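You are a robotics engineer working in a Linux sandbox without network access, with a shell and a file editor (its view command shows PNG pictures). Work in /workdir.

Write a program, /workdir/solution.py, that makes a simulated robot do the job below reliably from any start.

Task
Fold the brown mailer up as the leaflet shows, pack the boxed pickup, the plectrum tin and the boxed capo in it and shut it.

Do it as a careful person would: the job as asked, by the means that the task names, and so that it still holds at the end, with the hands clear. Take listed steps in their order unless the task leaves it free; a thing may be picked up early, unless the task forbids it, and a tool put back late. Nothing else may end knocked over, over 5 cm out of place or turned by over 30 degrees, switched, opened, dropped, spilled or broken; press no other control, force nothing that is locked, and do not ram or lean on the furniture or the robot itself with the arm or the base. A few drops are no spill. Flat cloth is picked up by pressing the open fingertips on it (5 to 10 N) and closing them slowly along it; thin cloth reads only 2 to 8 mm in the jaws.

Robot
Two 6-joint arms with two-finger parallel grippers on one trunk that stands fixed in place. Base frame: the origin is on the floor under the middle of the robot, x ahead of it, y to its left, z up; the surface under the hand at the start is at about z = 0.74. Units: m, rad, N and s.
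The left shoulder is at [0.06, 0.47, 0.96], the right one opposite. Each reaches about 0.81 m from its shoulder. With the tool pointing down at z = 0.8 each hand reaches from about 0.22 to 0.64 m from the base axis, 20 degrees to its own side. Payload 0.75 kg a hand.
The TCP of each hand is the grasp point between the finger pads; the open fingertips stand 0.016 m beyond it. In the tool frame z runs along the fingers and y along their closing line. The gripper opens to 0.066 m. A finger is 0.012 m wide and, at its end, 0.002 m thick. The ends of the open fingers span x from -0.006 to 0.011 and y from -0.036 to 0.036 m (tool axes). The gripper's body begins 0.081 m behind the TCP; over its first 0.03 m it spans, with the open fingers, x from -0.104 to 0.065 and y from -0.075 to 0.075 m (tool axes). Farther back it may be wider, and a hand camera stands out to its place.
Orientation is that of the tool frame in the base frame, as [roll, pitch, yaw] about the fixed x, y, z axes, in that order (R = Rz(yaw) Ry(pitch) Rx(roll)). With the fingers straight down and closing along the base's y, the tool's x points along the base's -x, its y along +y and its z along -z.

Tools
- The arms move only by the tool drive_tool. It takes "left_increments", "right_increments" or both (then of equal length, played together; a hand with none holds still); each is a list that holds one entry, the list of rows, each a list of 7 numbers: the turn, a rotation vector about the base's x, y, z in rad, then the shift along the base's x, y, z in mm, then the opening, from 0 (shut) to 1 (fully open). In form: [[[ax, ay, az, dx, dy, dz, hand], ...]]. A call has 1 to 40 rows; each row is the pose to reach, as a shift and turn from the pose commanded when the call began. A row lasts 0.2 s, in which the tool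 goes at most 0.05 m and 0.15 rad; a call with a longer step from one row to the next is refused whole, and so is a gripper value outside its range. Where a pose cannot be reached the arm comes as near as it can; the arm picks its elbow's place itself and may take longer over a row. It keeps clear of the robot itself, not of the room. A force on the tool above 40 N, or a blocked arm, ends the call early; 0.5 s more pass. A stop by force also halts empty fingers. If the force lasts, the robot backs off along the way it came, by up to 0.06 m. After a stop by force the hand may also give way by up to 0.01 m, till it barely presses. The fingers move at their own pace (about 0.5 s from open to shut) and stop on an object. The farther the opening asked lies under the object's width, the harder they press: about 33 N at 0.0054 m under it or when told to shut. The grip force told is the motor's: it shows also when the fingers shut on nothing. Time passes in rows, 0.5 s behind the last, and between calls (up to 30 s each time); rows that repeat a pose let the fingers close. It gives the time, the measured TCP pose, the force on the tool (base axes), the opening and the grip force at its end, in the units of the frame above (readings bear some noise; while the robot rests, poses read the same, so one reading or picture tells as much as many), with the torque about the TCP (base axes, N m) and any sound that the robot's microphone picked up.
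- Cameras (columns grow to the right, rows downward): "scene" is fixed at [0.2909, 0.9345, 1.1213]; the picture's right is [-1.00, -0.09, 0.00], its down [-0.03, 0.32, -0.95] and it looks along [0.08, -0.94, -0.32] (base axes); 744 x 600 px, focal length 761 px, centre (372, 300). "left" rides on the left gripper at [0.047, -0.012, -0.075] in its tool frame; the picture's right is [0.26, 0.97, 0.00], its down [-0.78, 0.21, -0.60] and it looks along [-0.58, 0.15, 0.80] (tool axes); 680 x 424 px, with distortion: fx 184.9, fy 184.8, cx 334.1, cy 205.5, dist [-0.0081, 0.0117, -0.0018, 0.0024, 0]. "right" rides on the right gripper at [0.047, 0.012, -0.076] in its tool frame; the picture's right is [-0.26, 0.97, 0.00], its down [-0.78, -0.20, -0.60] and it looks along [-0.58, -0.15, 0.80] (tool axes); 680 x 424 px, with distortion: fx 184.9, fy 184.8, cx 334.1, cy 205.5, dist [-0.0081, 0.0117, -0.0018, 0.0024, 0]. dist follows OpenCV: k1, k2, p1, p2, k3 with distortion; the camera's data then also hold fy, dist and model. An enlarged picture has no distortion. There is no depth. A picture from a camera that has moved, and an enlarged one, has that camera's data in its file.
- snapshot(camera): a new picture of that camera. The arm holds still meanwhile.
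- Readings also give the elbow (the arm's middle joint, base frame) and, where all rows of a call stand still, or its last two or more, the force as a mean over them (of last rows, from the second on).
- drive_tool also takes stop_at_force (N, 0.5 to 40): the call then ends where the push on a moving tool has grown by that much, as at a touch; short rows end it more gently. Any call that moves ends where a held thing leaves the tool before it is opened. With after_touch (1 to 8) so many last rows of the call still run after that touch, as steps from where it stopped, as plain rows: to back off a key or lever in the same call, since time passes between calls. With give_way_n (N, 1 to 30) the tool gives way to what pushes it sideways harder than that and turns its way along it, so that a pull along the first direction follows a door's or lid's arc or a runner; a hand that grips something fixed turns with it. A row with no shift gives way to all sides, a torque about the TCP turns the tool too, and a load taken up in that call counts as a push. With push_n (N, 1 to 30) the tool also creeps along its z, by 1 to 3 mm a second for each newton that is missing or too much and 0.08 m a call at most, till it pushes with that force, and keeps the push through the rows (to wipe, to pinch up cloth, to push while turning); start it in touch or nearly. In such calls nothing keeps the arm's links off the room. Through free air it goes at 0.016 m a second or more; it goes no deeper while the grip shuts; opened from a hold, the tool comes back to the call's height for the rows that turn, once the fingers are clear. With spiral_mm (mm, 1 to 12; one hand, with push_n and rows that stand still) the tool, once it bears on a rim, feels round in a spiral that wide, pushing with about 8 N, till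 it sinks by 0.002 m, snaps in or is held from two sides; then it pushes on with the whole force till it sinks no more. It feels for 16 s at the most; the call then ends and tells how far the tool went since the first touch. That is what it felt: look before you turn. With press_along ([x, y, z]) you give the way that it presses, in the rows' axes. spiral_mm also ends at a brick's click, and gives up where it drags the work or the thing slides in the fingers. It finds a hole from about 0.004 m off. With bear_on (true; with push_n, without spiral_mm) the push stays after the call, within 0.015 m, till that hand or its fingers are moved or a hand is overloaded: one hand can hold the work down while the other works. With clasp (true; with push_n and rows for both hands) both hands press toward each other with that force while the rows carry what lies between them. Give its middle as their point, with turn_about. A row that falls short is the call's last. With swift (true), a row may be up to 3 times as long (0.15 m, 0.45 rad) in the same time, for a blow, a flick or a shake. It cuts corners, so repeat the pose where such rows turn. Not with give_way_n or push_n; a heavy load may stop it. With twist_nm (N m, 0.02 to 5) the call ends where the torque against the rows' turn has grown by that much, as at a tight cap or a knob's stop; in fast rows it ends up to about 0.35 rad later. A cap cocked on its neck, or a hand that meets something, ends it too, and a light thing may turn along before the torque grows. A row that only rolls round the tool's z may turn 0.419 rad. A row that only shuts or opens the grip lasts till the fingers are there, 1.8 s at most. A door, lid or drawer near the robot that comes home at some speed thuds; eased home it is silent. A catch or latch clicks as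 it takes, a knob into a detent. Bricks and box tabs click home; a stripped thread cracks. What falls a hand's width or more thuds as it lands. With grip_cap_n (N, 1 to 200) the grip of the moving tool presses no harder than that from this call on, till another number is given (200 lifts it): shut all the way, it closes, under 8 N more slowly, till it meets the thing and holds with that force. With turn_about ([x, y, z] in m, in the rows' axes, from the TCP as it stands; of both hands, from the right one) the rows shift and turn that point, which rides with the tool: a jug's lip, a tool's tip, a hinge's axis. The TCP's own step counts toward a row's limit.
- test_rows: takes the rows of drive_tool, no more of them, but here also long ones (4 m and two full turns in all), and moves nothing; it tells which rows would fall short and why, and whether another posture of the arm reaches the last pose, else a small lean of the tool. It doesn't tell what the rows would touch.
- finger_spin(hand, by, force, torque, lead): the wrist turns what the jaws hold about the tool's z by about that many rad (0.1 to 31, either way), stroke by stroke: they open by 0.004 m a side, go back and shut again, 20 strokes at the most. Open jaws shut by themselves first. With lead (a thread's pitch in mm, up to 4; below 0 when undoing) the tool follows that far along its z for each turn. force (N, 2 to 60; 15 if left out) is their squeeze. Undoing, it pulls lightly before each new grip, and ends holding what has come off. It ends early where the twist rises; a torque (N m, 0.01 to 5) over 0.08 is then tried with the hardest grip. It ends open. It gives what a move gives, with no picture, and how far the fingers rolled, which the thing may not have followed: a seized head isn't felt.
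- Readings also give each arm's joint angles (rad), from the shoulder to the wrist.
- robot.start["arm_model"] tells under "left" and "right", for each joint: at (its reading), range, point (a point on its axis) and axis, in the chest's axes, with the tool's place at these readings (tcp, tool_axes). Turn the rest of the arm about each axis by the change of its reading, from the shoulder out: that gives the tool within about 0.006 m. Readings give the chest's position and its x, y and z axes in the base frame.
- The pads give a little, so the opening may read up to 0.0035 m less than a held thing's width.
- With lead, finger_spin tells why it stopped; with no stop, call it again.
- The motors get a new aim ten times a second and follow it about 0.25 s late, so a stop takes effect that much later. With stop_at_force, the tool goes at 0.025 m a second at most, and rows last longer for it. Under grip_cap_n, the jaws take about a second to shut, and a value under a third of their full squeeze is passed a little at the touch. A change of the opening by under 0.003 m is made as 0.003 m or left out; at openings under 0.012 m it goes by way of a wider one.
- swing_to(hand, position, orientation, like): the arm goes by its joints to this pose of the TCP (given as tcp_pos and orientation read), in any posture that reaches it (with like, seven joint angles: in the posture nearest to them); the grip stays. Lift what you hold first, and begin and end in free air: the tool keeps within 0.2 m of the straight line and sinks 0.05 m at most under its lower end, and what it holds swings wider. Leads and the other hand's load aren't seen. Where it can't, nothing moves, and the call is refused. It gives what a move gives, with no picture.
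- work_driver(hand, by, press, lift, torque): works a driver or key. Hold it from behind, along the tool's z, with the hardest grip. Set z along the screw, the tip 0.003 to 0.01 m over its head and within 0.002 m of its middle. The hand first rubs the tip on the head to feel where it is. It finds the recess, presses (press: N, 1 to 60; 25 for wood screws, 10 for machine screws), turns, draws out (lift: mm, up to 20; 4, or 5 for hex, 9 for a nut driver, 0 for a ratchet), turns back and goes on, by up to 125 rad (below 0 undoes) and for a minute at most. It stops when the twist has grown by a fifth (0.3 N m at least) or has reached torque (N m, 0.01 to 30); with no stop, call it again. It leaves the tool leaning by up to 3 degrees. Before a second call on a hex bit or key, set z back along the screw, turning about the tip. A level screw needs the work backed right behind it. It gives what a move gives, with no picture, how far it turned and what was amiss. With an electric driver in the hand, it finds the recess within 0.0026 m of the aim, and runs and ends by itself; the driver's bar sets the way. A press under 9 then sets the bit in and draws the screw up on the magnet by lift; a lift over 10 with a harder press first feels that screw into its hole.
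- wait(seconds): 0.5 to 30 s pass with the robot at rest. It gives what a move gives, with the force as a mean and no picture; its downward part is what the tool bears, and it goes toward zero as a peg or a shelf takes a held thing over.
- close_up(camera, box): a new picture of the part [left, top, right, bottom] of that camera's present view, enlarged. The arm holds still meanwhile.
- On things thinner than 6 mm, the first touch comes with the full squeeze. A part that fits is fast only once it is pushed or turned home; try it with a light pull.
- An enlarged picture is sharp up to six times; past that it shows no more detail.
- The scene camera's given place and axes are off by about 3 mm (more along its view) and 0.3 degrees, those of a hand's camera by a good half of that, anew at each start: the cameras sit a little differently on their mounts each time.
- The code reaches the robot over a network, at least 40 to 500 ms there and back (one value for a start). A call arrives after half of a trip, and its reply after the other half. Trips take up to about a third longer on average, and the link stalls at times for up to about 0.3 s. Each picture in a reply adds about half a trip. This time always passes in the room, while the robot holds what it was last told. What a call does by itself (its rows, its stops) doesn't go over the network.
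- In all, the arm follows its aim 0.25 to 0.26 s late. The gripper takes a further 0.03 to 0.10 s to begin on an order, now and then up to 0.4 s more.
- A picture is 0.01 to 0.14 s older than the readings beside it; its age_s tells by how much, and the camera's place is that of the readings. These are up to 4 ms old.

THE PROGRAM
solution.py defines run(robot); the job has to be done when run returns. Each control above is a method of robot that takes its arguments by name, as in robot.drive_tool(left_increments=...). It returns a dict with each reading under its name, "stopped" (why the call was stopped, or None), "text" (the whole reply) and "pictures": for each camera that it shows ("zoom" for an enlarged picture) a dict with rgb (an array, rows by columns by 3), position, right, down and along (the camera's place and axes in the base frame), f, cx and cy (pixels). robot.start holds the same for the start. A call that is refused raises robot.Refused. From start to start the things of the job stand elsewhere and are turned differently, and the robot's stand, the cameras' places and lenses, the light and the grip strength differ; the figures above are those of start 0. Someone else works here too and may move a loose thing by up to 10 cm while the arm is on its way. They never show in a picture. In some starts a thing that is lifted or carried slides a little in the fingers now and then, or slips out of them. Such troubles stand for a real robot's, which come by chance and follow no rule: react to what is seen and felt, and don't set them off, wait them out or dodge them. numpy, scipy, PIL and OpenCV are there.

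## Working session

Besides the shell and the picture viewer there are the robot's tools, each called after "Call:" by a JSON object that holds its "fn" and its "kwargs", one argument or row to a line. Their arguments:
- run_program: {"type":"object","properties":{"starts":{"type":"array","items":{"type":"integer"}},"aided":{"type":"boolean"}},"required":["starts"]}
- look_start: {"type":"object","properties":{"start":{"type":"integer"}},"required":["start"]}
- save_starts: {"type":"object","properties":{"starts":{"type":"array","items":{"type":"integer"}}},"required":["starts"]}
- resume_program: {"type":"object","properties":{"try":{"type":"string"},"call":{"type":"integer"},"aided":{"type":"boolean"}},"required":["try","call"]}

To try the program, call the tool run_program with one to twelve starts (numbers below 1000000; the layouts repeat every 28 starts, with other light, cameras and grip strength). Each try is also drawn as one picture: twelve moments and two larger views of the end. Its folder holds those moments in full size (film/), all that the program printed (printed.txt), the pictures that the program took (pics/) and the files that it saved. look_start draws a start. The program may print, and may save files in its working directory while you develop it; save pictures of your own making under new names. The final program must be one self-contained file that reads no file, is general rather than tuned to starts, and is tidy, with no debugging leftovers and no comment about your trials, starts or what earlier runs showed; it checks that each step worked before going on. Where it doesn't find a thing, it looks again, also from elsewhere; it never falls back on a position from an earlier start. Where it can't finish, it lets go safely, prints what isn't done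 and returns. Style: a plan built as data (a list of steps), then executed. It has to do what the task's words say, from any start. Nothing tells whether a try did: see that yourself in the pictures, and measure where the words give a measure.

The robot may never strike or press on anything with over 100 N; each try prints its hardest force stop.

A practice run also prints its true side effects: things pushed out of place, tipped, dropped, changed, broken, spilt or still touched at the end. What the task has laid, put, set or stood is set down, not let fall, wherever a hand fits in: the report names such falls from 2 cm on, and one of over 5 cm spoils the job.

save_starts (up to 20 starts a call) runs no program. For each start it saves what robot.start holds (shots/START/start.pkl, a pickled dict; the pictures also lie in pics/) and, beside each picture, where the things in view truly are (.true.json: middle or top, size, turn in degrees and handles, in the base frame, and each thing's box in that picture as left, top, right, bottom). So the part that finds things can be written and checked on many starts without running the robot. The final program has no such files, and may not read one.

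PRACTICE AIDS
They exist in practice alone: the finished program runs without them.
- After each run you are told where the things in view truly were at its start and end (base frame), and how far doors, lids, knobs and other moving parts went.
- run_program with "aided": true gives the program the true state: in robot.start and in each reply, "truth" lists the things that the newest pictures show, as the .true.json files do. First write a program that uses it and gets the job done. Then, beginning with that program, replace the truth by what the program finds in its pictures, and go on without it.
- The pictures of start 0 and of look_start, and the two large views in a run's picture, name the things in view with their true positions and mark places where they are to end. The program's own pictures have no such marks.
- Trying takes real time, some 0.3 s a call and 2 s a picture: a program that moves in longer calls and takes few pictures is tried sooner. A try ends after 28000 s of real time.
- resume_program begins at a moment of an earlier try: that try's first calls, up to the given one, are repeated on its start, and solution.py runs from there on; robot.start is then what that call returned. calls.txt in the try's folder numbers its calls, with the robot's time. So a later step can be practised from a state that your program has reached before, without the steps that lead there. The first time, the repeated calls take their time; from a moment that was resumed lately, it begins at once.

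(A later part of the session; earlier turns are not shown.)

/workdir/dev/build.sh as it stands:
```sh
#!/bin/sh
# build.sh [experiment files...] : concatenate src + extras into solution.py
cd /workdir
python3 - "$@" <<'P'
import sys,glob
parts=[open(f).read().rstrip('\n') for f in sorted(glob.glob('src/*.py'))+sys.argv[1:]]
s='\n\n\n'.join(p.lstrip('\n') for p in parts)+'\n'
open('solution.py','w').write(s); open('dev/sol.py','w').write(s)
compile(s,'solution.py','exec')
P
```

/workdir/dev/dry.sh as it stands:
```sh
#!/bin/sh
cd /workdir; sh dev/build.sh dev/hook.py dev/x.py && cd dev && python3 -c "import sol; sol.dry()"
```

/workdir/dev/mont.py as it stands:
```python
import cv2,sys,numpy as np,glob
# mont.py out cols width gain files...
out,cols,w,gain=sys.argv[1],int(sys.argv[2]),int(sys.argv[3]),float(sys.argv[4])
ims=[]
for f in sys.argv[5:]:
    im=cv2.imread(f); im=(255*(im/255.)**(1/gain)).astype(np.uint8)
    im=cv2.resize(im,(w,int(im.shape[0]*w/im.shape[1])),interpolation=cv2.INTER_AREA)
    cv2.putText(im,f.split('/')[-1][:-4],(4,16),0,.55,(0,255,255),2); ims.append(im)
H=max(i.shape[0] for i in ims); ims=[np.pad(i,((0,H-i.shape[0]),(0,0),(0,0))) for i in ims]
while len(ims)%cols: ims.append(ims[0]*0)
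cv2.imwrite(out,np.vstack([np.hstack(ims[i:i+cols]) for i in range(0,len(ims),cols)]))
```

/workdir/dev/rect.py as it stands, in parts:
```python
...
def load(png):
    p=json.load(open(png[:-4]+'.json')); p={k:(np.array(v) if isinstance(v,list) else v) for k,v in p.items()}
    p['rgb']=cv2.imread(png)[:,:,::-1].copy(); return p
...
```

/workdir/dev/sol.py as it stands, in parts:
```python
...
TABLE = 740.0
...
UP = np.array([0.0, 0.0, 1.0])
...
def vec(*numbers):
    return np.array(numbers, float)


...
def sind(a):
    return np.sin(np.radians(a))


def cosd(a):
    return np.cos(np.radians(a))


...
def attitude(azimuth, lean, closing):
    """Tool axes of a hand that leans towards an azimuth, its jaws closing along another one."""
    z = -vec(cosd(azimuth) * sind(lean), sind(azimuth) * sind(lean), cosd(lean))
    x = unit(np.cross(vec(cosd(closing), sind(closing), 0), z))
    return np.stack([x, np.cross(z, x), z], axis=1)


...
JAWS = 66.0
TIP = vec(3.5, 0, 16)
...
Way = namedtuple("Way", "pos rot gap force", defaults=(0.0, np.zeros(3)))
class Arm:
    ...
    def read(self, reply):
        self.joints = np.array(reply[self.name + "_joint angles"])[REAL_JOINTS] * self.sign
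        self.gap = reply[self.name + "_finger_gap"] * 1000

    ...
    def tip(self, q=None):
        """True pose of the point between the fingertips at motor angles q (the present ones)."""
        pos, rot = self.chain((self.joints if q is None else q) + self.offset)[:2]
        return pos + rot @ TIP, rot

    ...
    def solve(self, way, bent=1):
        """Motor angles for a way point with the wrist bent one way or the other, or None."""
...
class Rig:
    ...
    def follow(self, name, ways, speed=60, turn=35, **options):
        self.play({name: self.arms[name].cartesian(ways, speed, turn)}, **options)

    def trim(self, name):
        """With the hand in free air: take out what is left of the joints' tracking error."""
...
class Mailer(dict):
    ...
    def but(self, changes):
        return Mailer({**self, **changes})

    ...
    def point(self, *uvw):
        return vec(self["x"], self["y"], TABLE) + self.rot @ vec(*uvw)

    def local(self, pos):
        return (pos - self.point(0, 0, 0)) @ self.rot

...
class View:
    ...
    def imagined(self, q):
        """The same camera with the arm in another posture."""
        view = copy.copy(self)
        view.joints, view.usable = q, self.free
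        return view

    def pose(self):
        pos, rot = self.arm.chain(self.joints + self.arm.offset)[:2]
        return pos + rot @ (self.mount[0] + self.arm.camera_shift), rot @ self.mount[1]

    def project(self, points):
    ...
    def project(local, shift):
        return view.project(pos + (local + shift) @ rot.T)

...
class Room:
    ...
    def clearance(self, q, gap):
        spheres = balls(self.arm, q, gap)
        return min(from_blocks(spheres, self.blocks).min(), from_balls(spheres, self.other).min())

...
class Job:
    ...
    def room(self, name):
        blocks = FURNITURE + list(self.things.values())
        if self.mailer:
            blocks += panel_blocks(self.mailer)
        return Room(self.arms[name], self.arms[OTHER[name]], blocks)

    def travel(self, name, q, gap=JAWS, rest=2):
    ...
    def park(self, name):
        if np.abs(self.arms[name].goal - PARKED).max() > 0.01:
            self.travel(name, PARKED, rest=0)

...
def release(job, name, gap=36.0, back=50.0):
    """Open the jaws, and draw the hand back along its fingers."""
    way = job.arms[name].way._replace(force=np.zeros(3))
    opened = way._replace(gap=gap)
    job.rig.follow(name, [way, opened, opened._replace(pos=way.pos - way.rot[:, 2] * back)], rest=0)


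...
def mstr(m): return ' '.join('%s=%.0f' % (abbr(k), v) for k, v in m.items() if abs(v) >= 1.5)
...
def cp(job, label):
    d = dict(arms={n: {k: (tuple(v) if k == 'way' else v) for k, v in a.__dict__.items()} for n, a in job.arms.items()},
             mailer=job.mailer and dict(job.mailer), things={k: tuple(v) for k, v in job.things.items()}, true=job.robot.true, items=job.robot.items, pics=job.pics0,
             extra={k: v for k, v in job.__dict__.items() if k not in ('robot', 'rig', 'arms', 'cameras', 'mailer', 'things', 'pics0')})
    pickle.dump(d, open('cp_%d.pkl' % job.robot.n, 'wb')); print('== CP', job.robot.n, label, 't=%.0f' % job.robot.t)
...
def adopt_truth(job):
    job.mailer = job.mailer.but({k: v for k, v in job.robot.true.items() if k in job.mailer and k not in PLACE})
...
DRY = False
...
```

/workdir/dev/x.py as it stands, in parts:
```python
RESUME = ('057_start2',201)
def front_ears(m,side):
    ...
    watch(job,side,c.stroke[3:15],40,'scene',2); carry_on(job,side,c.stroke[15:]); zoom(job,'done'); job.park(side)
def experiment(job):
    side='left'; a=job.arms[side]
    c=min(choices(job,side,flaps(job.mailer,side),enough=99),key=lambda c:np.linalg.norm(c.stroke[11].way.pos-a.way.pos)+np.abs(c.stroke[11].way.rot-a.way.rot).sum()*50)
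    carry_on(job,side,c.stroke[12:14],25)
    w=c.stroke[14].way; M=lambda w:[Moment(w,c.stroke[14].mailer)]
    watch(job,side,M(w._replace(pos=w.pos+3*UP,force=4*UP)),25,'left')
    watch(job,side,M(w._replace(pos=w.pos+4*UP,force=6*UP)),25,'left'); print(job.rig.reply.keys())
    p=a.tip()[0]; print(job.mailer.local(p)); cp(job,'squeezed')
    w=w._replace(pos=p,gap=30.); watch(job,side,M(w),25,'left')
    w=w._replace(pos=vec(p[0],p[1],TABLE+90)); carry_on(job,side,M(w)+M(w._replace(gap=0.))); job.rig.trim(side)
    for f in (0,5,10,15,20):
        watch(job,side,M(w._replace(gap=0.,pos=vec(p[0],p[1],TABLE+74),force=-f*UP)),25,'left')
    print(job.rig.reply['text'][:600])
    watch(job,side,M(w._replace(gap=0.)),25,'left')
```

Call:
{"fn": "resume_program", "kwargs": {
  "try": "057_start2",
  "call": 201,
  "aided": true
}}

```text
start 2: the program ran to its end; ended at 679 s after 21 calls; force stops 0; side effects: wj order board was pushed out of place; wj box front is still touched; picture: runs/058_start2/film.png
truly, at the start (base frame, m): brown mailer middle [0.307, 0.152, 0.741], turned -79.0 degrees; boxed pickup middle [0.437, -0.263, 0.758], turned -101.0 degrees; brown mailer inside top [0.311, 0.153, 0.743], turned -79.0 degrees; plectrum tin middle [0.358, -0.243, 0.756], turned -110.0 degrees; boxed capo middle [0.282, -0.224, 0.756], turned -99.0 degrees; brown mailer back wall middle [0.402, 0.17, 0.741], turned to -0.0 degrees (shut 90.0, open 0.0); brown mailer right outer wall middle [0.331, 0.021, 0.741], turned to 0.0 degrees (shut 90.0, open 0.0); brown mailer right back ear middle [0.423, 0.049, 0.741], turned to 0.0 degrees (shut 90.0, open 0.0); brown mailer right wall top middle [0.338, -0.018, 0.741], turned to 0.0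 degrees (shut 90.0, open 0.0); brown mailer front wall middle [0.212, 0.135, 0.741], turned to 0.0 degrees (shut 90.0, open 0.0); brown mailer right front ear middle [0.235, 0.014, 0.741], turned to -0.0 degrees (shut 90.0, open 0.0); brown mailer right inner wall middle [0.345, -0.055, 0.741], turned to 0.0 degrees (shut 90.0, open 0.0); brown mailer lid middle [0.496, 0.188, 0.741], turned to -0.0 degrees (shut 90.0, open 0.0); brown mailer right lid wing middle [0.517, 0.076, 0.741], turned to 0.0 degrees (shut 90.0, open 0.0); brown mailer left outer wall middle [0.282, 0.284, 0.741], turned to 0.0 degrees (shut 90.0, open 0.0); brown mailer left back ear middle [0.378, 0.29, 0.741], turned to 0.0 degrees (shut 90.0, open 0.0)
truly, at the end (base frame, m): brown mailer middle [0.404, 0.1, 0.741], turned -91.0 degrees; boxed pickup middle [0.606, -0.309, 0.754], turned -102.0 degrees; brown mailer inside top [0.408, 0.099, 0.743], turned -91.0 degrees; plectrum tin middle [0.456, -0.271, 0.756], turned -110.0 degrees; boxed capo middle [0.382, -0.253, 0.756], turned -99.0 degrees; brown mailer left wall top middle [0.406, 0.195, 0.814], turned to 69.5 degrees (shut 90.0, open 0.0); brown mailer front wall middle [0.342, 0.101, 0.777], turned to 88.2 degrees (shut 90.0, open 0.0); brown mailer right front ear middle [0.367, 0.004, 0.777], turned to 86.6 degrees (shut 90.0, open 0.0); brown mailer left inner wall middle [0.406, 0.191, 0.78], turned to 108.9 degrees (shut 90.0, open 0.0); brown mailer left front ear middle [0.371, 0.195, 0.777], turned to 89.6 degrees (shut 90.0, open 0.0); brown mailer left outer wall middle [0.406, 0.198, 0.777], turned to 89.8 degrees (shut 90.0, open 0.0); brown mailer right outer wall middle [0.402, -0.027, 0.764], turned to 38.9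 degrees (shut 90.0, open 0.0); brown mailer right inner wall middle [0.402, -0.033, 0.819], turned to 60.0 degrees (shut 90.0, open 0.0); brown mailer right wall top middle [0.401, -0.055, 0.789], turned to 31.9 degrees (shut 90.0, open 0.0); brown mailer left back ear middle [0.489, 0.22, 0.769], turned to -7.3 degrees (shut 90.0, open 0.0); brown mailer right back ear middle [0.458, -0.004, 0.785], turned to 75.2 degrees (shut 90.0, open 0.0)
truly, parts that move: brown mailer back wall turns from 90 (shut) to 0 (open) degrees: -0 at the start, -0 to 74.9 on the way, 74.9 at the end; brown mailer right outer wall turns from 90 (shut) to 0 (open) degrees: 0 at the start, 0 to 38.9 on the way, 38.9 at the end; brown mailer right back ear turns from 90 (shut) to 0 (open) degrees: 0 at the start, 0 to 75.2 on the way, 75.2 at the end; brown mailer right wall top turns from 90 (shut) to 0 (open) degrees: 0 at the start, 0 to 31.9 on the way, 31.9 at the end; brown mailer front wall turns from 90 (shut) to 0 (open) degrees: 0 at the start, 0 to 88.8 on the way, 88.2 at the end; brown mailer right front ear turns from 90 (shut) to 0 (open) degrees: -0 at the start, -0 to 86.6 on the way, 86.6 at the end; brown mailer right inner wall turns from 90 (shut) to 0 (open) degrees: 0 at the start, 0 to 60 on the way, 60 at the end; brown mailer lid turns from 90 (shut) to 0 (open) degrees: -0 at the start, -0 to -0 on the way, -0 at the end
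    err [-1.7 -0.2 -0.6] gap 9  204 0 T: x=405 y=99 RO=39 RBE=75 RT=32 front=88 RFE=87 RI=60 LO=90 LBE=-8 LT=72 LFE=90 LI=108
    err [-2.  -0.4 -1.6] gap 8  206 0 T: x=405 y=99 RO=39 RBE=75 RT=32 front=88 RFE=87 RI=60 LO=90 LBE=-8 LT=72 LFE=90 LI=108
dict_keys(['stopped', 'text', 'time_s', 'left_tcp_pos', 'left_orientation', 'left_contact_force', 'left_torque', 'left_finger_gap', 'left_finger_force', 'left_joint angles', 'left_elbow', 'right_tcp_pos', 'right_orientation', 'right_contact_force', 'right_torque', 'right_finger_gap', 'right_finger_force', 'right_joint angles', 'right_elbow', "left joints allow a turn about the tool's z of", "right joints allow a turn about the tool's z of", 'chest position', 'chest axes', 'truth', 'pictures'])
[-17.   94.3  40.4]
== CP 206 squeezed t=663
    err [0.  2.2 1. ] gap 30  208 0 T: x=404 y=99 RO=39 RBE=75 RT=32 front=88 RFE=87 RI=60 LO=90 LBE=-8 LT=70 LFE=90 LI=109
    err [ 0.2 -0.5  1.7] gap 0  212 0 T: x=404 y=99 RO=39 RBE=75 RT=32 front=88 RFE=87 RI=60 LO=90 LBE=-8 LT=70 LFE=90 LI=109
    err [ 0.4 -0.7  1.7] gap 0  214 0 T: x=404 y=99 RO=39 RBE=75 RT=32 front=88 RFE=87 RI=60 LO=90 LBE=-8 LT=70 LFE=90 LI=109
    err [ 0.3 -1.5  1.8] gap 0  216 0 T: x=404 y=99 RO=39 RBE=75 RT=32 front=88 RFE=87 RI=60 LO=90 LBE=-8 LT=70 LFE=90 LI=109
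    err [ 0.3 -1.   1.8] gap 0  218 0 T: x=404 y=99 RO=39 RBE=75 RT=32 front=88 RFE=87 RI=60 LO=90 LBE=-8 LT=70 LFE=90 LI=109
    err [ 0.3 -1.   1.8] gap 0  220 0 T: x=404 y=99 RO=39 RBE=75 RT=32 front=88 RFE=87 RI=60 LO=90 LBE=-8 LT=70 LFE=90 LI=109
time_s: 676.0
left_tcp_pos: [0.384, 0.1959, 0.8335]
left_orientation: [-3.091, 0.187, -3.1]
left_contact_force: [3.6, -3.7, 24.2]
left_torque: [0.1, -0.03, -0.1]
left_finger_gap: 0.0
left_finger_force: 25.7
left_joint angles: [0.747, 0.353, 0.0, 1.909, -0.145, 0.716, 0.883]
left_elbow: [0.1771, 0.3619, 1.221]
right_tcp_pos: [0.3417, 0.0567, 0.7925]
right_orientation: [-3.14, -0.614, 1.536]
right_contact_force: [-0.4, -1.8, 13.1]
right_torque: [0.13, -0.22, 0.05]
right_finger_gap: 0.0018
right_finger_force: 33.0
right_joint angles: [0.977, 0.78, 0.0, 1.415, 0.684, 0.508, 2.049]
right_elbow: [0.
    err [ 0.4 -0.2 -1.4] gap 0  222 0 T: x=404 y=100 RO=39 RBE=75 RT=32 front=88 RFE=87 RI=60 LO=90 LBE=-7 LT=70 LFE=90 LI=109
```

```bash
cd /workdir; ls shots/2/pics runs/058_start2/pics | head -30 | tr '\n' ' '; python3 - <<'P'
import json,glob
seen=set()
for f in glob.glob('shots/2/pics/*.true.json'):
    d=json.load(open(f))
    for t in (d if isinstance(d,list) else d.get('things',d)):
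        if t['name'] not in seen and ('left' in t['name'] and 'wall' in t['name'] or t['name'] in('brown mailer','brown mailer inside')): seen.add(t['name']); print({k:v for k,v in t.items() if k!='box'})
P
```

```text
runs/058_start2/pics: 250_left.json 250_left.png 252_left.json 252_left.png 254_left.json 254_left.png 258_left.json 258_left.png 260_left.json 260_left.png 262_left.json 262_left.png 264_left.json 264_left.png 266_left.json 266_left.png 268_left.json 268_left.png  shots/2/pics: 000_left.json 000_left.png 000_left.true.json 000_right.json 000_right.png 000_right.true.json 000_scene.json 000_scene.png 000_scene.true.json {'name': 'brown mailer', 'centre': [0.307, 0.152, 0.741], 'size': [0.196, 0.123, 0.003], 'yaw': -79.0, 'tilt': 0, 'foot_top_z': [0.74, 0.743]}
{'name': 'brown mailer inside', 'top': [0.311, 0.153, 0.743], 'size': [0.152, 0.096], 'yaw': -79.0}
{'name': 'brown mailer left outer wall', 'centre': [0.282, 0.284, 0.741], 'moves': 'turns', 'axis': [0.98, 0.18, 0.0], 'pivot': [0.289, 0.249, 0.741], 'now': 0.0, 'shut_open': [90.0, 0.0]}
```

```bash
cd /workdir; python3 - <<'P'
s=open('dev/x.py').read()
s=s[:s.index('def experiment')].replace("('057_start2',201)","('058_start2',206)")
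s+='''def look(job,name,target,dist,az,lean,box=None,size=60):
    "aim the hand camera at a point"
    best=None; room=job.room(name); cam=job.cameras[name]
    for k in range(4000):
        rot=job.mailer.rot@attitude(job.random.uniform(0,360),job.random.uniform(0,60),job.random.uniform(0,360))
        d=job.mailer.rot@-attitude(az,lean,0 if abs(sind(az))>.5 else 90)[:,2]; eye=target+d*dist
        q=job.arms[name].solve(Way(eye+rot@(TIP-cam.mount[0]),rot))
        if q is None or q[4]<.3: continue
        v=cam.imagined(q); px=v.project(target[None])[0]; sc_=np.linalg.norm(px-(334,110))
        if (target-eye)@v.pose()[1][:,2]>0 and (best is None or sc_<best[0]) and room.clearance(q,JAWS)>8: best=(sc_,q,px)
    job.travel(name,best[1],rest=3); x,y=best[2]
    if not DRY: job.robot.close_up(camera=name,box=[int(x-size*1.6),int(max(y-size,0)),int(x+size*1.6),int(y+size)]); print(job.robot.n,mstr(job.robot.true))
    print(best[0])
def experiment(job):
    side='left'; a=job.arms[side]; adopt_truth(job)
    release(job,'left',30,60); job.park('left'); release(job,'right'); job.mailer=job.mailer.but({'front':80}); job.park('right')
    look(job,'left',job.mailer.point(0,91,3),150,-90,32,size=55); cp(job,'look')
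'''
open('dev/x.py','w').write(s)
P
sh dev/dry.sh
```

```text
     via left [[-0.8, 0.5, 1.2, 0.2, 1.5, 1.3]]
28.83509232082251
== look t=23 front=80 back=75 LFE=90 LBE=-8 LO=90 LT=72 LI=108 RFE=87 RBE=75 RO=39 RT=32 RI=60 x=398 y=103
cpu 1 s, robot 23 s
```

Call:
{"fn": "resume_program", "kwargs": {
  "try": "058_start2",
  "call": 206,
  "aided": true
}}

```text
start 2: the program ran to its end; ended at 685 s after 6 calls; force stops 0; side effects: wj order board was pushed out of place; picture: runs/059_start2/film.png
truly, at the start (base frame, m): brown mailer middle [0.307, 0.152, 0.741], turned -79.0 degrees; boxed pickup middle [0.437, -0.263, 0.758], turned -101.0 degrees; brown mailer inside top [0.311, 0.153, 0.743], turned -79.0 degrees; plectrum tin middle [0.358, -0.243, 0.756], turned -110.0 degrees; boxed capo middle [0.282, -0.224, 0.756], turned -99.0 degrees; brown mailer back wall middle [0.402, 0.17, 0.741], turned to -0.0 degrees (shut 90.0, open 0.0); brown mailer right outer wall middle [0.331, 0.021, 0.741], turned to 0.0 degrees (shut 90.0, open 0.0); brown mailer right back ear middle [0.423, 0.049, 0.741], turned to 0.0 degrees (shut 90.0, open 0.0); brown mailer right wall top middle [0.338, -0.018, 0.741], turned to 0.0 degrees (shut 90.0, open 0.0); brown mailer front wall middle [0.212, 0.135, 0.741], turned to 0.0 degrees (shut 90.0, open 0.0); brown mailer right front ear middle [0.235, 0.014, 0.741], turned to -0.0 degrees (shut 90.0, open 0.0); brown mailer right inner wall middle [0.345, -0.055, 0.741], turned to 0.0 degrees (shut 90.0, open 0.0); brown mailer lid middle [0.496, 0.188, 0.741], turned to -0.0 degrees (shut 90.0, open 0.0); brown mailer right lid wing middle [0.517, 0.076, 0.741], turned to 0.0 degrees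 (shut 90.0, open 0.0); brown mailer left outer wall middle [0.282, 0.284, 0.741], turned to 0.0 degrees (shut 90.0, open 0.0); brown mailer left back ear middle [0.378, 0.29, 0.741], turned to 0.0 degrees (shut 90.0, open 0.0)
truly, at the end (base frame, m): brown mailer middle [0.417, 0.096, 0.741], turned -88.0 degrees; boxed pickup middle [0.606, -0.309, 0.754], turned -102.0 degrees; brown mailer inside top [0.421, 0.096, 0.743], turned -88.0 degrees; plectrum tin middle [0.456, -0.271, 0.756], turned -110.0 degrees; boxed capo middle [0.382, -0.253, 0.756], turned -99.0 degrees; brown mailer front wall middle [0.333, 0.093, 0.769], turned to 51.2 degrees (shut 90.0, open 0.0); brown mailer left front ear middle [0.352, 0.191, 0.785], turned to 85.2 degrees (shut 90.0, open 0.0); brown mailer left inner wall middle [0.413, 0.203, 0.82], turned to 57.4 degrees (shut 90.0, open 0.0); brown mailer left outer wall middle [0.413, 0.215, 0.77], turned to 53.5 degrees (shut 90.0, open 0.0); brown mailer left wall top middle [0.412, 0.236, 0.802], turned to 44.5 degrees (shut 90.0, open 0.0); brown mailer back wall middle [0.494, 0.098, 0.773], turned to 62.6 degrees (shut 90.0, open 0.0); brown mailer right front ear middle [0.358, -0.005, 0.785], turned to 83.0 degrees (shut 90.0, open 0.0); brown mailer left back ear middle [0.493, 0.22, 0.77], turned to -7.5 degrees (shut 90.0, open 0.0); brown mailer right back ear middle [0.473, -0.005, 0.784], turned to 75.2 degrees (shut 90.0, open 0.0); brown mailer right outer wall middle [0.42, -0.031, 0.764], turned to 38.4 degrees (shut 90.0, open 0.0); brown mailer lid middle [0.537, 0.099, 0.858], turned to 1.4 degrees (shut 90.0, open 0.0)
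truly, parts that move: brown mailer back wall turns from 90 (shut) to 0 (open) degrees: -0 at the start, -0 to 74.9 on the way, 62.6 at the end; brown mailer right outer wall turns from 90 (shut) to 0 (open) degrees: 0 at the start, 0 to 38.9 on the way, 38.4 at the end; brown mailer right back ear turns from 90 (shut) to 0 (open) degrees: 0 at the start, 0 to 75.2 on the way, 75.2 at the end; brown mailer right wall top turns from 90 (shut) to 0 (open) degrees: 0 at the start, 0 to 31.9 on the way, 28.6 at the end; brown mailer front wall turns from 90 (shut) to 0 (open) degrees: 0 at the start, 0 to 88.8 on the way, 51.2 at the end; brown mailer right front ear turns from 90 (shut) to 0 (open) degrees: -0 at the start, -0 to 86.6 on the way, 83 at the end; brown mailer right inner wall turns from 90 (shut) to 0 (open) degrees: 0 at the start, 0 to 60 on the way, 54 at the end; brown mailer lid turns from 90 (shut) to 0 (open) degrees: -0 at the start, -0 to 1.4 on the way, 1.4 at the end
212 x=417 y=96 yaw=2 back=63 RO=38 RBE=75 RT=29 front=51 RFE=83 RI=54 LO=54 LBE=-8 LT=44 LFE=85 LI=57
28.83509232082251
== CP 212 look t=685
```

```bash
cd /workdir/runs/059_start2/pics; python3 ../../../dev/mont.py /tmp/a.png 1 900 1.8 $(ls *zoom.png | tail -1)
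```

```text
(no output)
```

View /tmp/a.png

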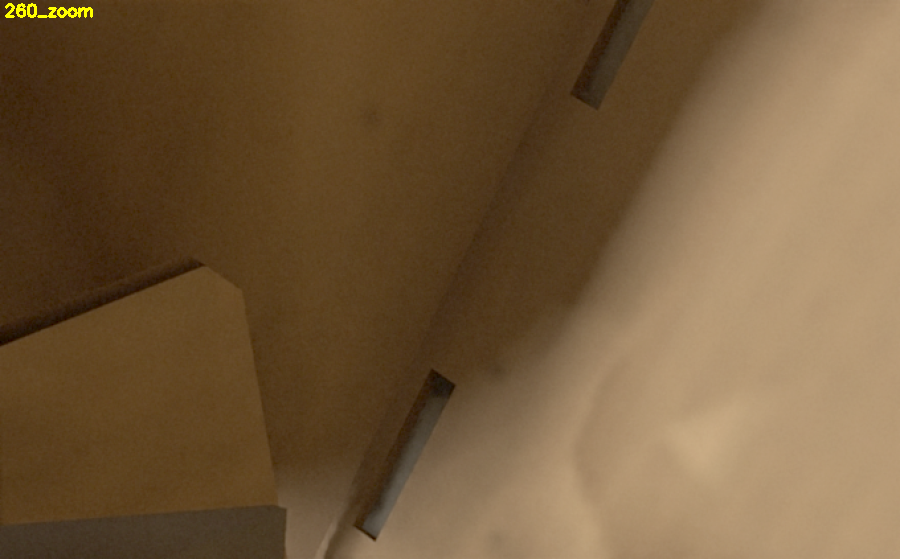

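```bash
cd /workdir; python3 - <<'P'
s=open('dev/x.py').read()
open('dev/hook.py','a').write(s[s.index('def look'):s.index('def experiment')])
s=s[:s.index('def look')]
s+='''def experiment(job):
    side='left'; a=job.arms[side]
    def st(w,tag):
        job.rig.follow(side,[w],25,rest=3); job.robot.snapshot(camera=side); t=job.robot.true; o,tp,i=t['left outer'],t['left top'],t['left inner']
        print(tag,job.mailer.local(a.tip()[0]),'gap %.1f'%a.gap,'%.1f %.1f %.1f'%(o,tp,i),'tab v %.1f w %.1f'%(98.2+71.2*cosd(o)+6.9*cosd(o+tp)+72.3*cosd(o+tp+i),1.3+71.2*sind(o)+6.9*sind(o+tp)+72.3*sind(o+tp+i)))
    st(a.way,'as is')
    w=a.way._replace(force=np.zeros(3)); st(w,'no force'); st(w._replace(gap=22.),'open')
    w=w._replace(pos=w.pos-27*UP+job.mailer.rot@vec(10,0,0)); st(w._replace(gap=22.),'down'); st(w,'squeeze'); st(w._replace(force=-6*UP),'push'); st(w._replace(gap=22.),'open'); st(w,'squeeze'); st(w._replace(force=6*UP),'pull'); st(w._replace(gap=22.),'open')
'''
open('dev/x.py','w').write(s)
P
sh dev/build.sh dev/hook.py dev/x.py
```

```text
(no output)
```

Call:
{"fn": "resume_program", "kwargs": {
  "try": "058_start2",
  "call": 206,
  "aided": true
}}

```text
start 2: the program ran to its end; ended at 688 s after 20 calls; force stops 0; side effects: wj order board was pushed out of place; wj box front is still touched; picture: runs/060_start2/film.png
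truly, at the start (base frame, m): brown mailer middle [0.307, 0.152, 0.741], turned -79.0 degrees; boxed pickup middle [0.437, -0.263, 0.758], turned -101.0 degrees; brown mailer inside top [0.311, 0.153, 0.743], turned -79.0 degrees; plectrum tin middle [0.358, -0.243, 0.756], turned -110.0 degrees; boxed capo middle [0.282, -0.224, 0.756], turned -99.0 degrees; brown mailer back wall middle [0.402, 0.17, 0.741], turned to -0.0 degrees (shut 90.0, open 0.0); brown mailer right outer wall middle [0.331, 0.021, 0.741], turned to 0.0 degrees (shut 90.0, open 0.0); brown mailer right back ear middle [0.423, 0.049, 0.741], turned to 0.0 degrees (shut 90.0, open 0.0); brown mailer right wall top middle [0.338, -0.018, 0.741], turned to 0.0 degrees (shut 90.0, open 0.0); brown mailer front wall middle [0.212, 0.135, 0.741], turned to 0.0 degrees (shut 90.0, open 0.0); brown mailer right front ear middle [0.235, 0.014, 0.741], turned to -0.0 degrees (shut 90.0, open 0.0); brown mailer right inner wall middle [0.345, -0.055, 0.741], turned to 0.0 degrees (shut 90.0, open 0.0); brown mailer lid middle [0.496, 0.188, 0.741], turned to -0.0 degrees (shut 90.0, open 0.0); brown mailer right lid wing middle [0.517, 0.076, 0.741], turned to 0.0 degrees (shut 90.0, open 0.0); brown mailer left outer wall middle [0.282, 0.284, 0.741], turned to 0.0 degrees (shut 90.0, open 0.0); brown mailer left back ear middle [0.378, 0.29, 0.741], turned to 0.0 degrees (shut 90.0, open 0.0)
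truly, at the end (base frame, m): brown mailer middle [0.404, 0.101, 0.741], turned -91.0 degrees; boxed pickup middle [0.606, -0.309, 0.754], turned -102.0 degrees; brown mailer inside top [0.408, 0.101, 0.743], turned -91.0 degrees; plectrum tin middle [0.456, -0.271, 0.756], turned -110.0 degrees; boxed capo middle [0.382, -0.253, 0.756], turned -99.0 degrees; brown mailer left outer wall middle [0.405, 0.199, 0.777], turned to 89.7 degrees (shut 90.0, open 0.0); brown mailer left inner wall middle [0.405, 0.192, 0.779], turned to 101.2 degrees (shut 90.0, open 0.0); brown mailer left front ear middle [0.37, 0.196, 0.777], turned to 89.5 degrees (shut 90.0, open 0.0); brown mailer left wall top middle [0.405, 0.196, 0.813], turned to 78.1 degrees (shut 90.0, open 0.0); brown mailer front wall middle [0.341, 0.102, 0.777], turned to 88.0 degrees (shut 90.0, open 0.0); brown mailer right front ear middle [0.367, 0.005, 0.777], turned to 86.5 degrees (shut 90.0, open 0.0); brown mailer left back ear middle [0.488, 0.222, 0.769], turned to -7.3 degrees (shut 90.0, open 0.0); brown mailer right outer wall middle [0.402, -0.025, 0.764], turned to 39.0 degrees (shut 90.0, open 0.0); brown mailer right inner wall middle [0.401, -0.032, 0.819], turned to 60.0 degrees (shut 90.0, open 0.0); brown mailer right wall top middle [0.401, -0.054, 0.79], turned to 31.9 degrees (shut 90.0, open 0.0); brown mailer back wall middle [0.483, 0.1, 0.772], turned to 59.0 degrees (shut 90.0, open 0.0)
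truly, parts that move: brown mailer back wall turns from 90 (shut) to 0 (open) degrees: -0 at the start, -0 to 59 on the way, 59 at the end; brown mailer right outer wall turns from 90 (shut) to 0 (open) degrees: 0 at the start, 0 to 39 on the way, 39 at the end; brown mailer right back ear turns from 90 (shut) to 0 (open) degrees: 0 at the start, 0 to 75.2 on the way, 75.2 at the end; brown mailer right wall top turns from 90 (shut) to 0 (open) degrees: 0 at the start, 0 to 31.9 on the way, 31.9 at the end; brown mailer front wall turns from 90 (shut) to 0 (open) degrees: 0 at the start, 0 to 88.1 on the way, 88 at the end; brown mailer right front ear turns from 90 (shut) to 0 (open) degrees: -0 at the start, -0 to 86.6 on the way, 86.5 at the end; brown mailer right inner wall turns from 90 (shut) to 0 (open) degrees: 0 at the start, 0 to 60 on the way, 60 at the end; brown mailer lid turns from 90 (shut) to 0 (open) degrees: -0 at the start, -0 to -0 on the way, -0 at the end
as is [-17.1  94.3  41. ] gap 8.3 89.9 72.0 108.1 tab v 91.8 w 2.3
no force [-17.3  94.6  40.6] gap 8.3 89.9 72.0 108.1 tab v 91.8 w 2.3
open [-16.6  97.   40.6] gap 22.3 89.9 69.4 109.3 tab v 90.1 w 2.7
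down [-7.2 98.1 14.9] gap 22.3 89.9 69.4 109.2 tab v 90.0 w 2.7
squeeze [-8.  94.8 14.8] gap 8.3 89.9 73.9 106.3 tab v 91.8 w 2.1
push [-8.4 95.  13.9] gap 8.3 89.9 73.9 106.3 tab v 91.8 w 2.1
open [-6.7 98.2 12.1] gap 22.3 89.7 77.2 102.1 tab v 90.6 w 1.8
squeeze [-6.9 95.4 11.9] gap 9.0 89.8 78.2 102.1 tab v 91.8 w 1.6
pull [-6.  95.8 12.1] gap 9.0 89.8 78.1 102.1 tab v 91.7 w 1.6
open [-5.8 96.7 12. ] gap 22.0 89.7 78.1 101.2 tab v 90.6 w 1.7
```

```bash
cd /workdir; python3 - <<'P'
s=open('dev/x.py').read()
s=s[:s.index("    st(a.way,'as is')")].replace("def st(w,tag):","def st(w,tag,**o):").replace("25,rest=3)","25,rest=3,**o)")
s+='''    w=a.way._replace(force=np.zeros(3),pos=a.tip()[0])
    st(w,'cap 10',grip_cap_n=10); st(w,'cap 4',grip_cap_n=4); st(w._replace(gap=22.),'open',grip_cap_n=200)
    w=w._replace(pos=w.pos-27*UP); st(w._replace(gap=22.),'down'); st(w,'squeeze'); p=a.tip()[0]; st(w,'cap 4',grip_cap_n=4); st(w._replace(gap=22.),'open',grip_cap_n=200)
    w=w._replace(pos=vec(p[0],p[1],TABLE+88)); job.rig.follow(side,[w._replace(gap=22.),w]); job.rig.trim(side)
    for f in (4,8,14): st(w._replace(pos=vec(p[0],p[1],TABLE+74),force=-f*UP),'press %d'%f)
    st(w,'up'); cp(job,'pressed'); adopt_truth(job)
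    release(job,'right'); st(w,'free'); print(mstr(job.robot.true))
'''
open('dev/x.py','w').write(s)
P
sh dev/build.sh dev/hook.py dev/x.py
```

```text
(no output)
```

Call:
{"fn": "resume_program", "kwargs": {
  "try": "058_start2",
  "call": 206,
  "aided": true
}}

```text
start 2: the program ran to its end; ended at 699 s after 27 calls; force stops 0; side effects: wj order board was pushed out of place; picture: runs/061_start2/film.png
truly, at the start (base frame, m): brown mailer middle [0.307, 0.152, 0.741], turned -79.0 degrees; boxed pickup middle [0.437, -0.263, 0.758], turned -101.0 degrees; brown mailer inside top [0.311, 0.153, 0.743], turned -79.0 degrees; plectrum tin middle [0.358, -0.243, 0.756], turned -110.0 degrees; boxed capo middle [0.282, -0.224, 0.756], turned -99.0 degrees; brown mailer back wall middle [0.402, 0.17, 0.741], turned to -0.0 degrees (shut 90.0, open 0.0); brown mailer right outer wall middle [0.331, 0.021, 0.741], turned to 0.0 degrees (shut 90.0, open 0.0); brown mailer right back ear middle [0.423, 0.049, 0.741], turned to 0.0 degrees (shut 90.0, open 0.0); brown mailer right wall top middle [0.338, -0.018, 0.741], turned to 0.0 degrees (shut 90.0, open 0.0); brown mailer front wall middle [0.212, 0.135, 0.741], turned to 0.0 degrees (shut 90.0, open 0.0); brown mailer right front ear middle [0.235, 0.014, 0.741], turned to -0.0 degrees (shut 90.0, open 0.0); brown mailer right inner wall middle [0.345, -0.055, 0.741], turned to 0.0 degrees (shut 90.0, open 0.0); brown mailer lid middle [0.496, 0.188, 0.741], turned to -0.0 degrees (shut 90.0, open 0.0); brown mailer right lid wing middle [0.517, 0.076, 0.741], turned to 0.0 degrees (shut 90.0, open 0.0); brown mailer left outer wall middle [0.282, 0.284, 0.741], turned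 to 0.0 degrees (shut 90.0, open 0.0); brown mailer left back ear middle [0.378, 0.29, 0.741], turned to 0.0 degrees (shut 90.0, open 0.0)
truly, at the end (base frame, m): brown mailer middle [0.404, 0.1, 0.741], turned -91.0 degrees; boxed pickup middle [0.606, -0.309, 0.754], turned -102.0 degrees; brown mailer inside top [0.408, 0.1, 0.743], turned -91.0 degrees; plectrum tin middle [0.456, -0.271, 0.756], turned -110.0 degrees; boxed capo middle [0.382, -0.253, 0.756], turned -99.0 degrees; brown mailer left wall top middle [0.406, 0.195, 0.813], turned to 80.4 degrees (shut 90.0, open 0.0); brown mailer right front ear middle [0.368, 0.004, 0.776], turned to 86.5 degrees (shut 90.0, open 0.0); brown mailer left front ear middle [0.371, 0.196, 0.776], turned to 89.6 degrees (shut 90.0, open 0.0); brown mailer left inner wall middle [0.406, 0.192, 0.779], turned to 99.0 degrees (shut 90.0, open 0.0); brown mailer left outer wall middle [0.406, 0.199, 0.777], turned to 89.7 degrees (shut 90.0, open 0.0); brown mailer front wall middle [0.342, 0.101, 0.777], turned to 88.8 degrees (shut 90.0, open 0.0); brown mailer right inner wall middle [0.401, -0.039, 0.823], turned to 52.7 degrees (shut 90.0, open 0.0); brown mailer right outer wall middle [0.402, -0.026, 0.764], turned to 38.9 degrees (shut 90.0, open 0.0); brown mailer right wall top middle [0.401, -0.055, 0.789], turned to 27.7 degrees (shut 90.0, open 0.0); brown mailer left back ear middle [0.488, 0.221, 0.769], turned to -6.7 degrees (shut 90.0, open 0.0); brown mailer right back ear middle [0.458, -0.003, 0.785], turned to 75.2 degrees (shut 90.0, open 0.0)
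truly, parts that move: brown mailer back wall turns from 90 (shut) to 0 (open) degrees: -0 at the start, -0 to -0 on the way, -0 at the end; brown mailer right outer wall turns from 90 (shut) to 0 (open) degrees: 0 at the start, 0 to 38.9 on the way, 38.9 at the end; brown mailer right back ear turns from 90 (shut) to 0 (open) degrees: 0 at the start, 0 to 75.2 on the way, 75.2 at the end; brown mailer right wall top turns from 90 (shut) to 0 (open) degrees: 0 at the start, 0 to 31.9 on the way, 27.7 at the end; brown mailer front wall turns from 90 (shut) to 0 (open) degrees: 0 at the start, 0 to 88.8 on the way, 88.8 at the end; brown mailer right front ear turns from 90 (shut) to 0 (open) degrees: -0 at the start, -0 to 86.6 on the way, 86.5 at the end; brown mailer right inner wall turns from 90 (shut) to 0 (open) degrees: 0 at the start, 0 to 60 on the way, 52.7 at the end; brown mailer lid turns from 90 (shut) to 0 (open) degrees: -0 at the start, -0 to -0 on the way, -0 at the end
cap 10 [-17.1  94.6  40.2] gap 8.3 89.9 72.2 108.0 tab v 91.9 w 2.3
cap 4 [-17.7  95.2  39.7] gap 8.3 89.9 72.2 108.0 tab v 91.9 w 2.3
open [-18.5  96.2  39.6] gap 22.3 89.9 69.5 109.1 tab v 90.0 w 2.7
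down [-20.6  95.4  13. ] gap 22.3 89.9 69.5 109.1 tab v 90.0 w 2.7
squeeze [-20.8  94.6  12.8] gap 9.0 89.9 73.2 106.9 tab v 91.7 w 2.2
cap 4 [-20.8  94.6  12.8] gap 9.0 89.9 73.7 106.5 tab v 91.8 w 2.1
open [-20.8  97.3  11.5] gap 22.0 89.8 75.0 104.3 tab v 90.7 w 2.0
  SOUND 223 ['heard: click, click'] {'heard': 'click, click'}
press 4 [-22.4  95.6  74.1] gap 0.0 90.3 80.4 99.0 tab v 90.6 w 1.3
press 8 [-22.4  95.4  74.2] gap 0.0 90.3 80.4 99.0 tab v 90.6 w 1.3
press 14 [-22.1  95.8  74.2] gap 0.0 90.2 80.4 99.0 tab v 90.6 w 1.3
up [-21.6  96.4  86.6] gap 0.0 89.7 80.4 99.0 tab v 90.6 w 1.4
== CP 230 pressed t=694
free [-21.7  94.5  88.3] gap 0.0 89.7 80.4 99.0 tab v 90.6 w 1.4
x=404 y=100 back=75 RO=39 RBE=75 RT=28 front=89 RFE=86 RI=53 LO=90 LBE=-7 LT=80 LFE=90 LI=99
```

```bash
cd /workdir
cat dev/x_box.py | head -20; sed -n '/^def wing_over/,/^def ear_in/p;/^def flap_roll/,$p' src/h_fold.py
```

```text
RESUME = ('055_start2',87)
def front_ears(m,side):
    s=SIDES[side]
    return [ear_in(m,'front',side,135,(az,az),lean,40,10) for lean in (12,25) for az in (90,135,180,45)]
def flaps(m,side): return [flap_roll(m,side,u,t) for u,t in ((-5,5),(-5,12),(-15,5),(-15,12))]
def hold_wall(job,name,*tasks):
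    s=SIDES[name]
    c=best_hold(job,name,[wall_top(job.mailer,name,v*s,sl,8) for v in (30,50,65) for sl in (25,35,45,15)],tasks)
    get_ready(job,c); carry_on(job,name,c.stroke[1:3],40)
    release(job,OTHER[name]); job.park(OTHER[name]); carry_on(job,name,c.stroke[3:])
def shift(job,name,d,force):
    w=job.arms[name].way; job.rig.follow(name,[w._replace(pos=w.pos+d,force=force)],40)
def do_flap(job,side):
    h=OTHER[side]
    c=best_choice(job,side,flaps(job.mailer,side)); get_ready(job,c); carry_on(job,side,c.stroke[1:2])
    shift(job,h,0*UP,0*UP); shift(job,h,52*UP,0*UP); zoom(job,'lifted')
    job.rig.follow(side,[c.stroke[2].way]); zoom(job,'under')
    shift(job,h,-52*UP,0*UP); shift(job,h,0*UP,-8*UP); zoom(job,'lowered'); cp(job,'under')
    watch(job,side,c.stroke[3:15],40,'scene',2); carry_on(job,side,c.stroke[15:]); zoom(job,'done'); job.park(side)
def experiment(job):
def wing_over(m, side, slant, peak, place):
    """Pinch a wing, draw the blank to a place by it, and fold the back wall far over."""
    s = SIDES[side]

    def moment(shape, angle, lid=0.0, gap=0.0, back=0.0, press=0.0):
        return grip(shape.but({"back": angle, "lid": lid}), side + " wing", 210, 118 * s,
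                    s * (90 - slant), gap, (0, 0, -press), back)

    end, start = m.moved(place), m["back"]
    beyond, there = (end.moved(end.point(u, 0, 0)[:2]) for u in (-7, -30))
    return ([moment(m, start, 0, 45, 55), moment(m, start, 0, 45), moment(m, start),
             moment(m, 62), moment(beyond, 62)]
            + [moment(beyond.moved(there.point(0, 0, 0)[:2], share), angle, lid, press=press)
               for share, angle, lid, press in ((0.4, 80, 7, 0), (0.8, 98, 8, 0), (1, 116, 6, 2),
                                                (1, 134, 3, 3), (1, peak, 0, 4))]
            + [moment(there, angle) for angle in (134, 110, 84)]
            + [moment(end, 84), moment(end, 84, 0, 45), moment(end, 84, 0, 45, 55)])


def ear_in(m, wall, side, peak, azimuths, lean, height, standoff):
def flap_roll(m, side, u, tilt):
    """From under a side flap's tip: raise it, roll it over the ears and squeeze its tabs home."""
    s = SIDES[side]
    outer, top, inner = (f"{side} {name}" for name in ("outer", "top", "inner"))

    def moment(angles, reach, lean, gap=0.0, load=0.0, standoff=2.5, rise=0.0):
        shape = m.but(dict(zip((outer, top, inner), angles)))
        if angles[0] > 60:
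            shape = shape.but({f"{side} {wall} ear": 90 for wall in ("front", "back")})
        tip = shape.on(inner, u, s * (176.3 + reach), -standoff) + UP * rise
        onward = shape.frames()[0][NAMES.index(inner)][:, 2] @ m.rot
        return at(shape, m.local(tip), about_v(-tilt) @ attitude(90 * s, lean, 90), gap, -s,
                  onward * load)

    flat, home = (0, 0, 0), (90, 90, 90)
    squeeze = at(moment(home, 54, 0).mailer, (u, 94.7 * s, 38), about_v(-tilt) @ attitude(0, 0, 90))
    return [moment(flat, 100, 44, rise=45), moment(flat, 100, 44, rise=19),
            moment(flat, 50, 44, rise=19),
            moment((16, 3, 3), 48, 44, load=0.8), moment((30, 6, 6), 48, 44, load=1),
            moment((50, 6, 6), 48, 40, load=1), moment((70, 6, 6), 48, 33, load=1),
            moment((90, 6, 6), 48, 26, load=1.2), moment((91, 25, 13), 46, 12, 30, 2.5),
            moment((91, 50, 13), 44, 4, 66, 2.8), moment((91, 77, 13), 43, 0, 66, 3),
            moment((91, 90, 30), 42, 0, 66, 2.5), moment((91, 90, 52), 41, 0, 44, 2),
            moment((91, 90, 68), 39, 0, 30, 1), squeeze,
            squeeze._replace(way=squeeze.way._replace(gap=30.0)),
            squeeze._replace(way=squeeze.way._replace(gap=30.0, pos=squeeze.way.pos + UP * 55))]


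def release(job, name, gap=36.0, back=50.0):
    """Open the jaws, and draw the hand back along its fingers."""
    way = job.arms[name].way._replace(force=np.zeros(3))
    opened = way._replace(gap=gap)
    job.rig.follow(name, [way, opened, opened._replace(pos=way.pos - way.rot[:, 2] * back)], rest=0)
```

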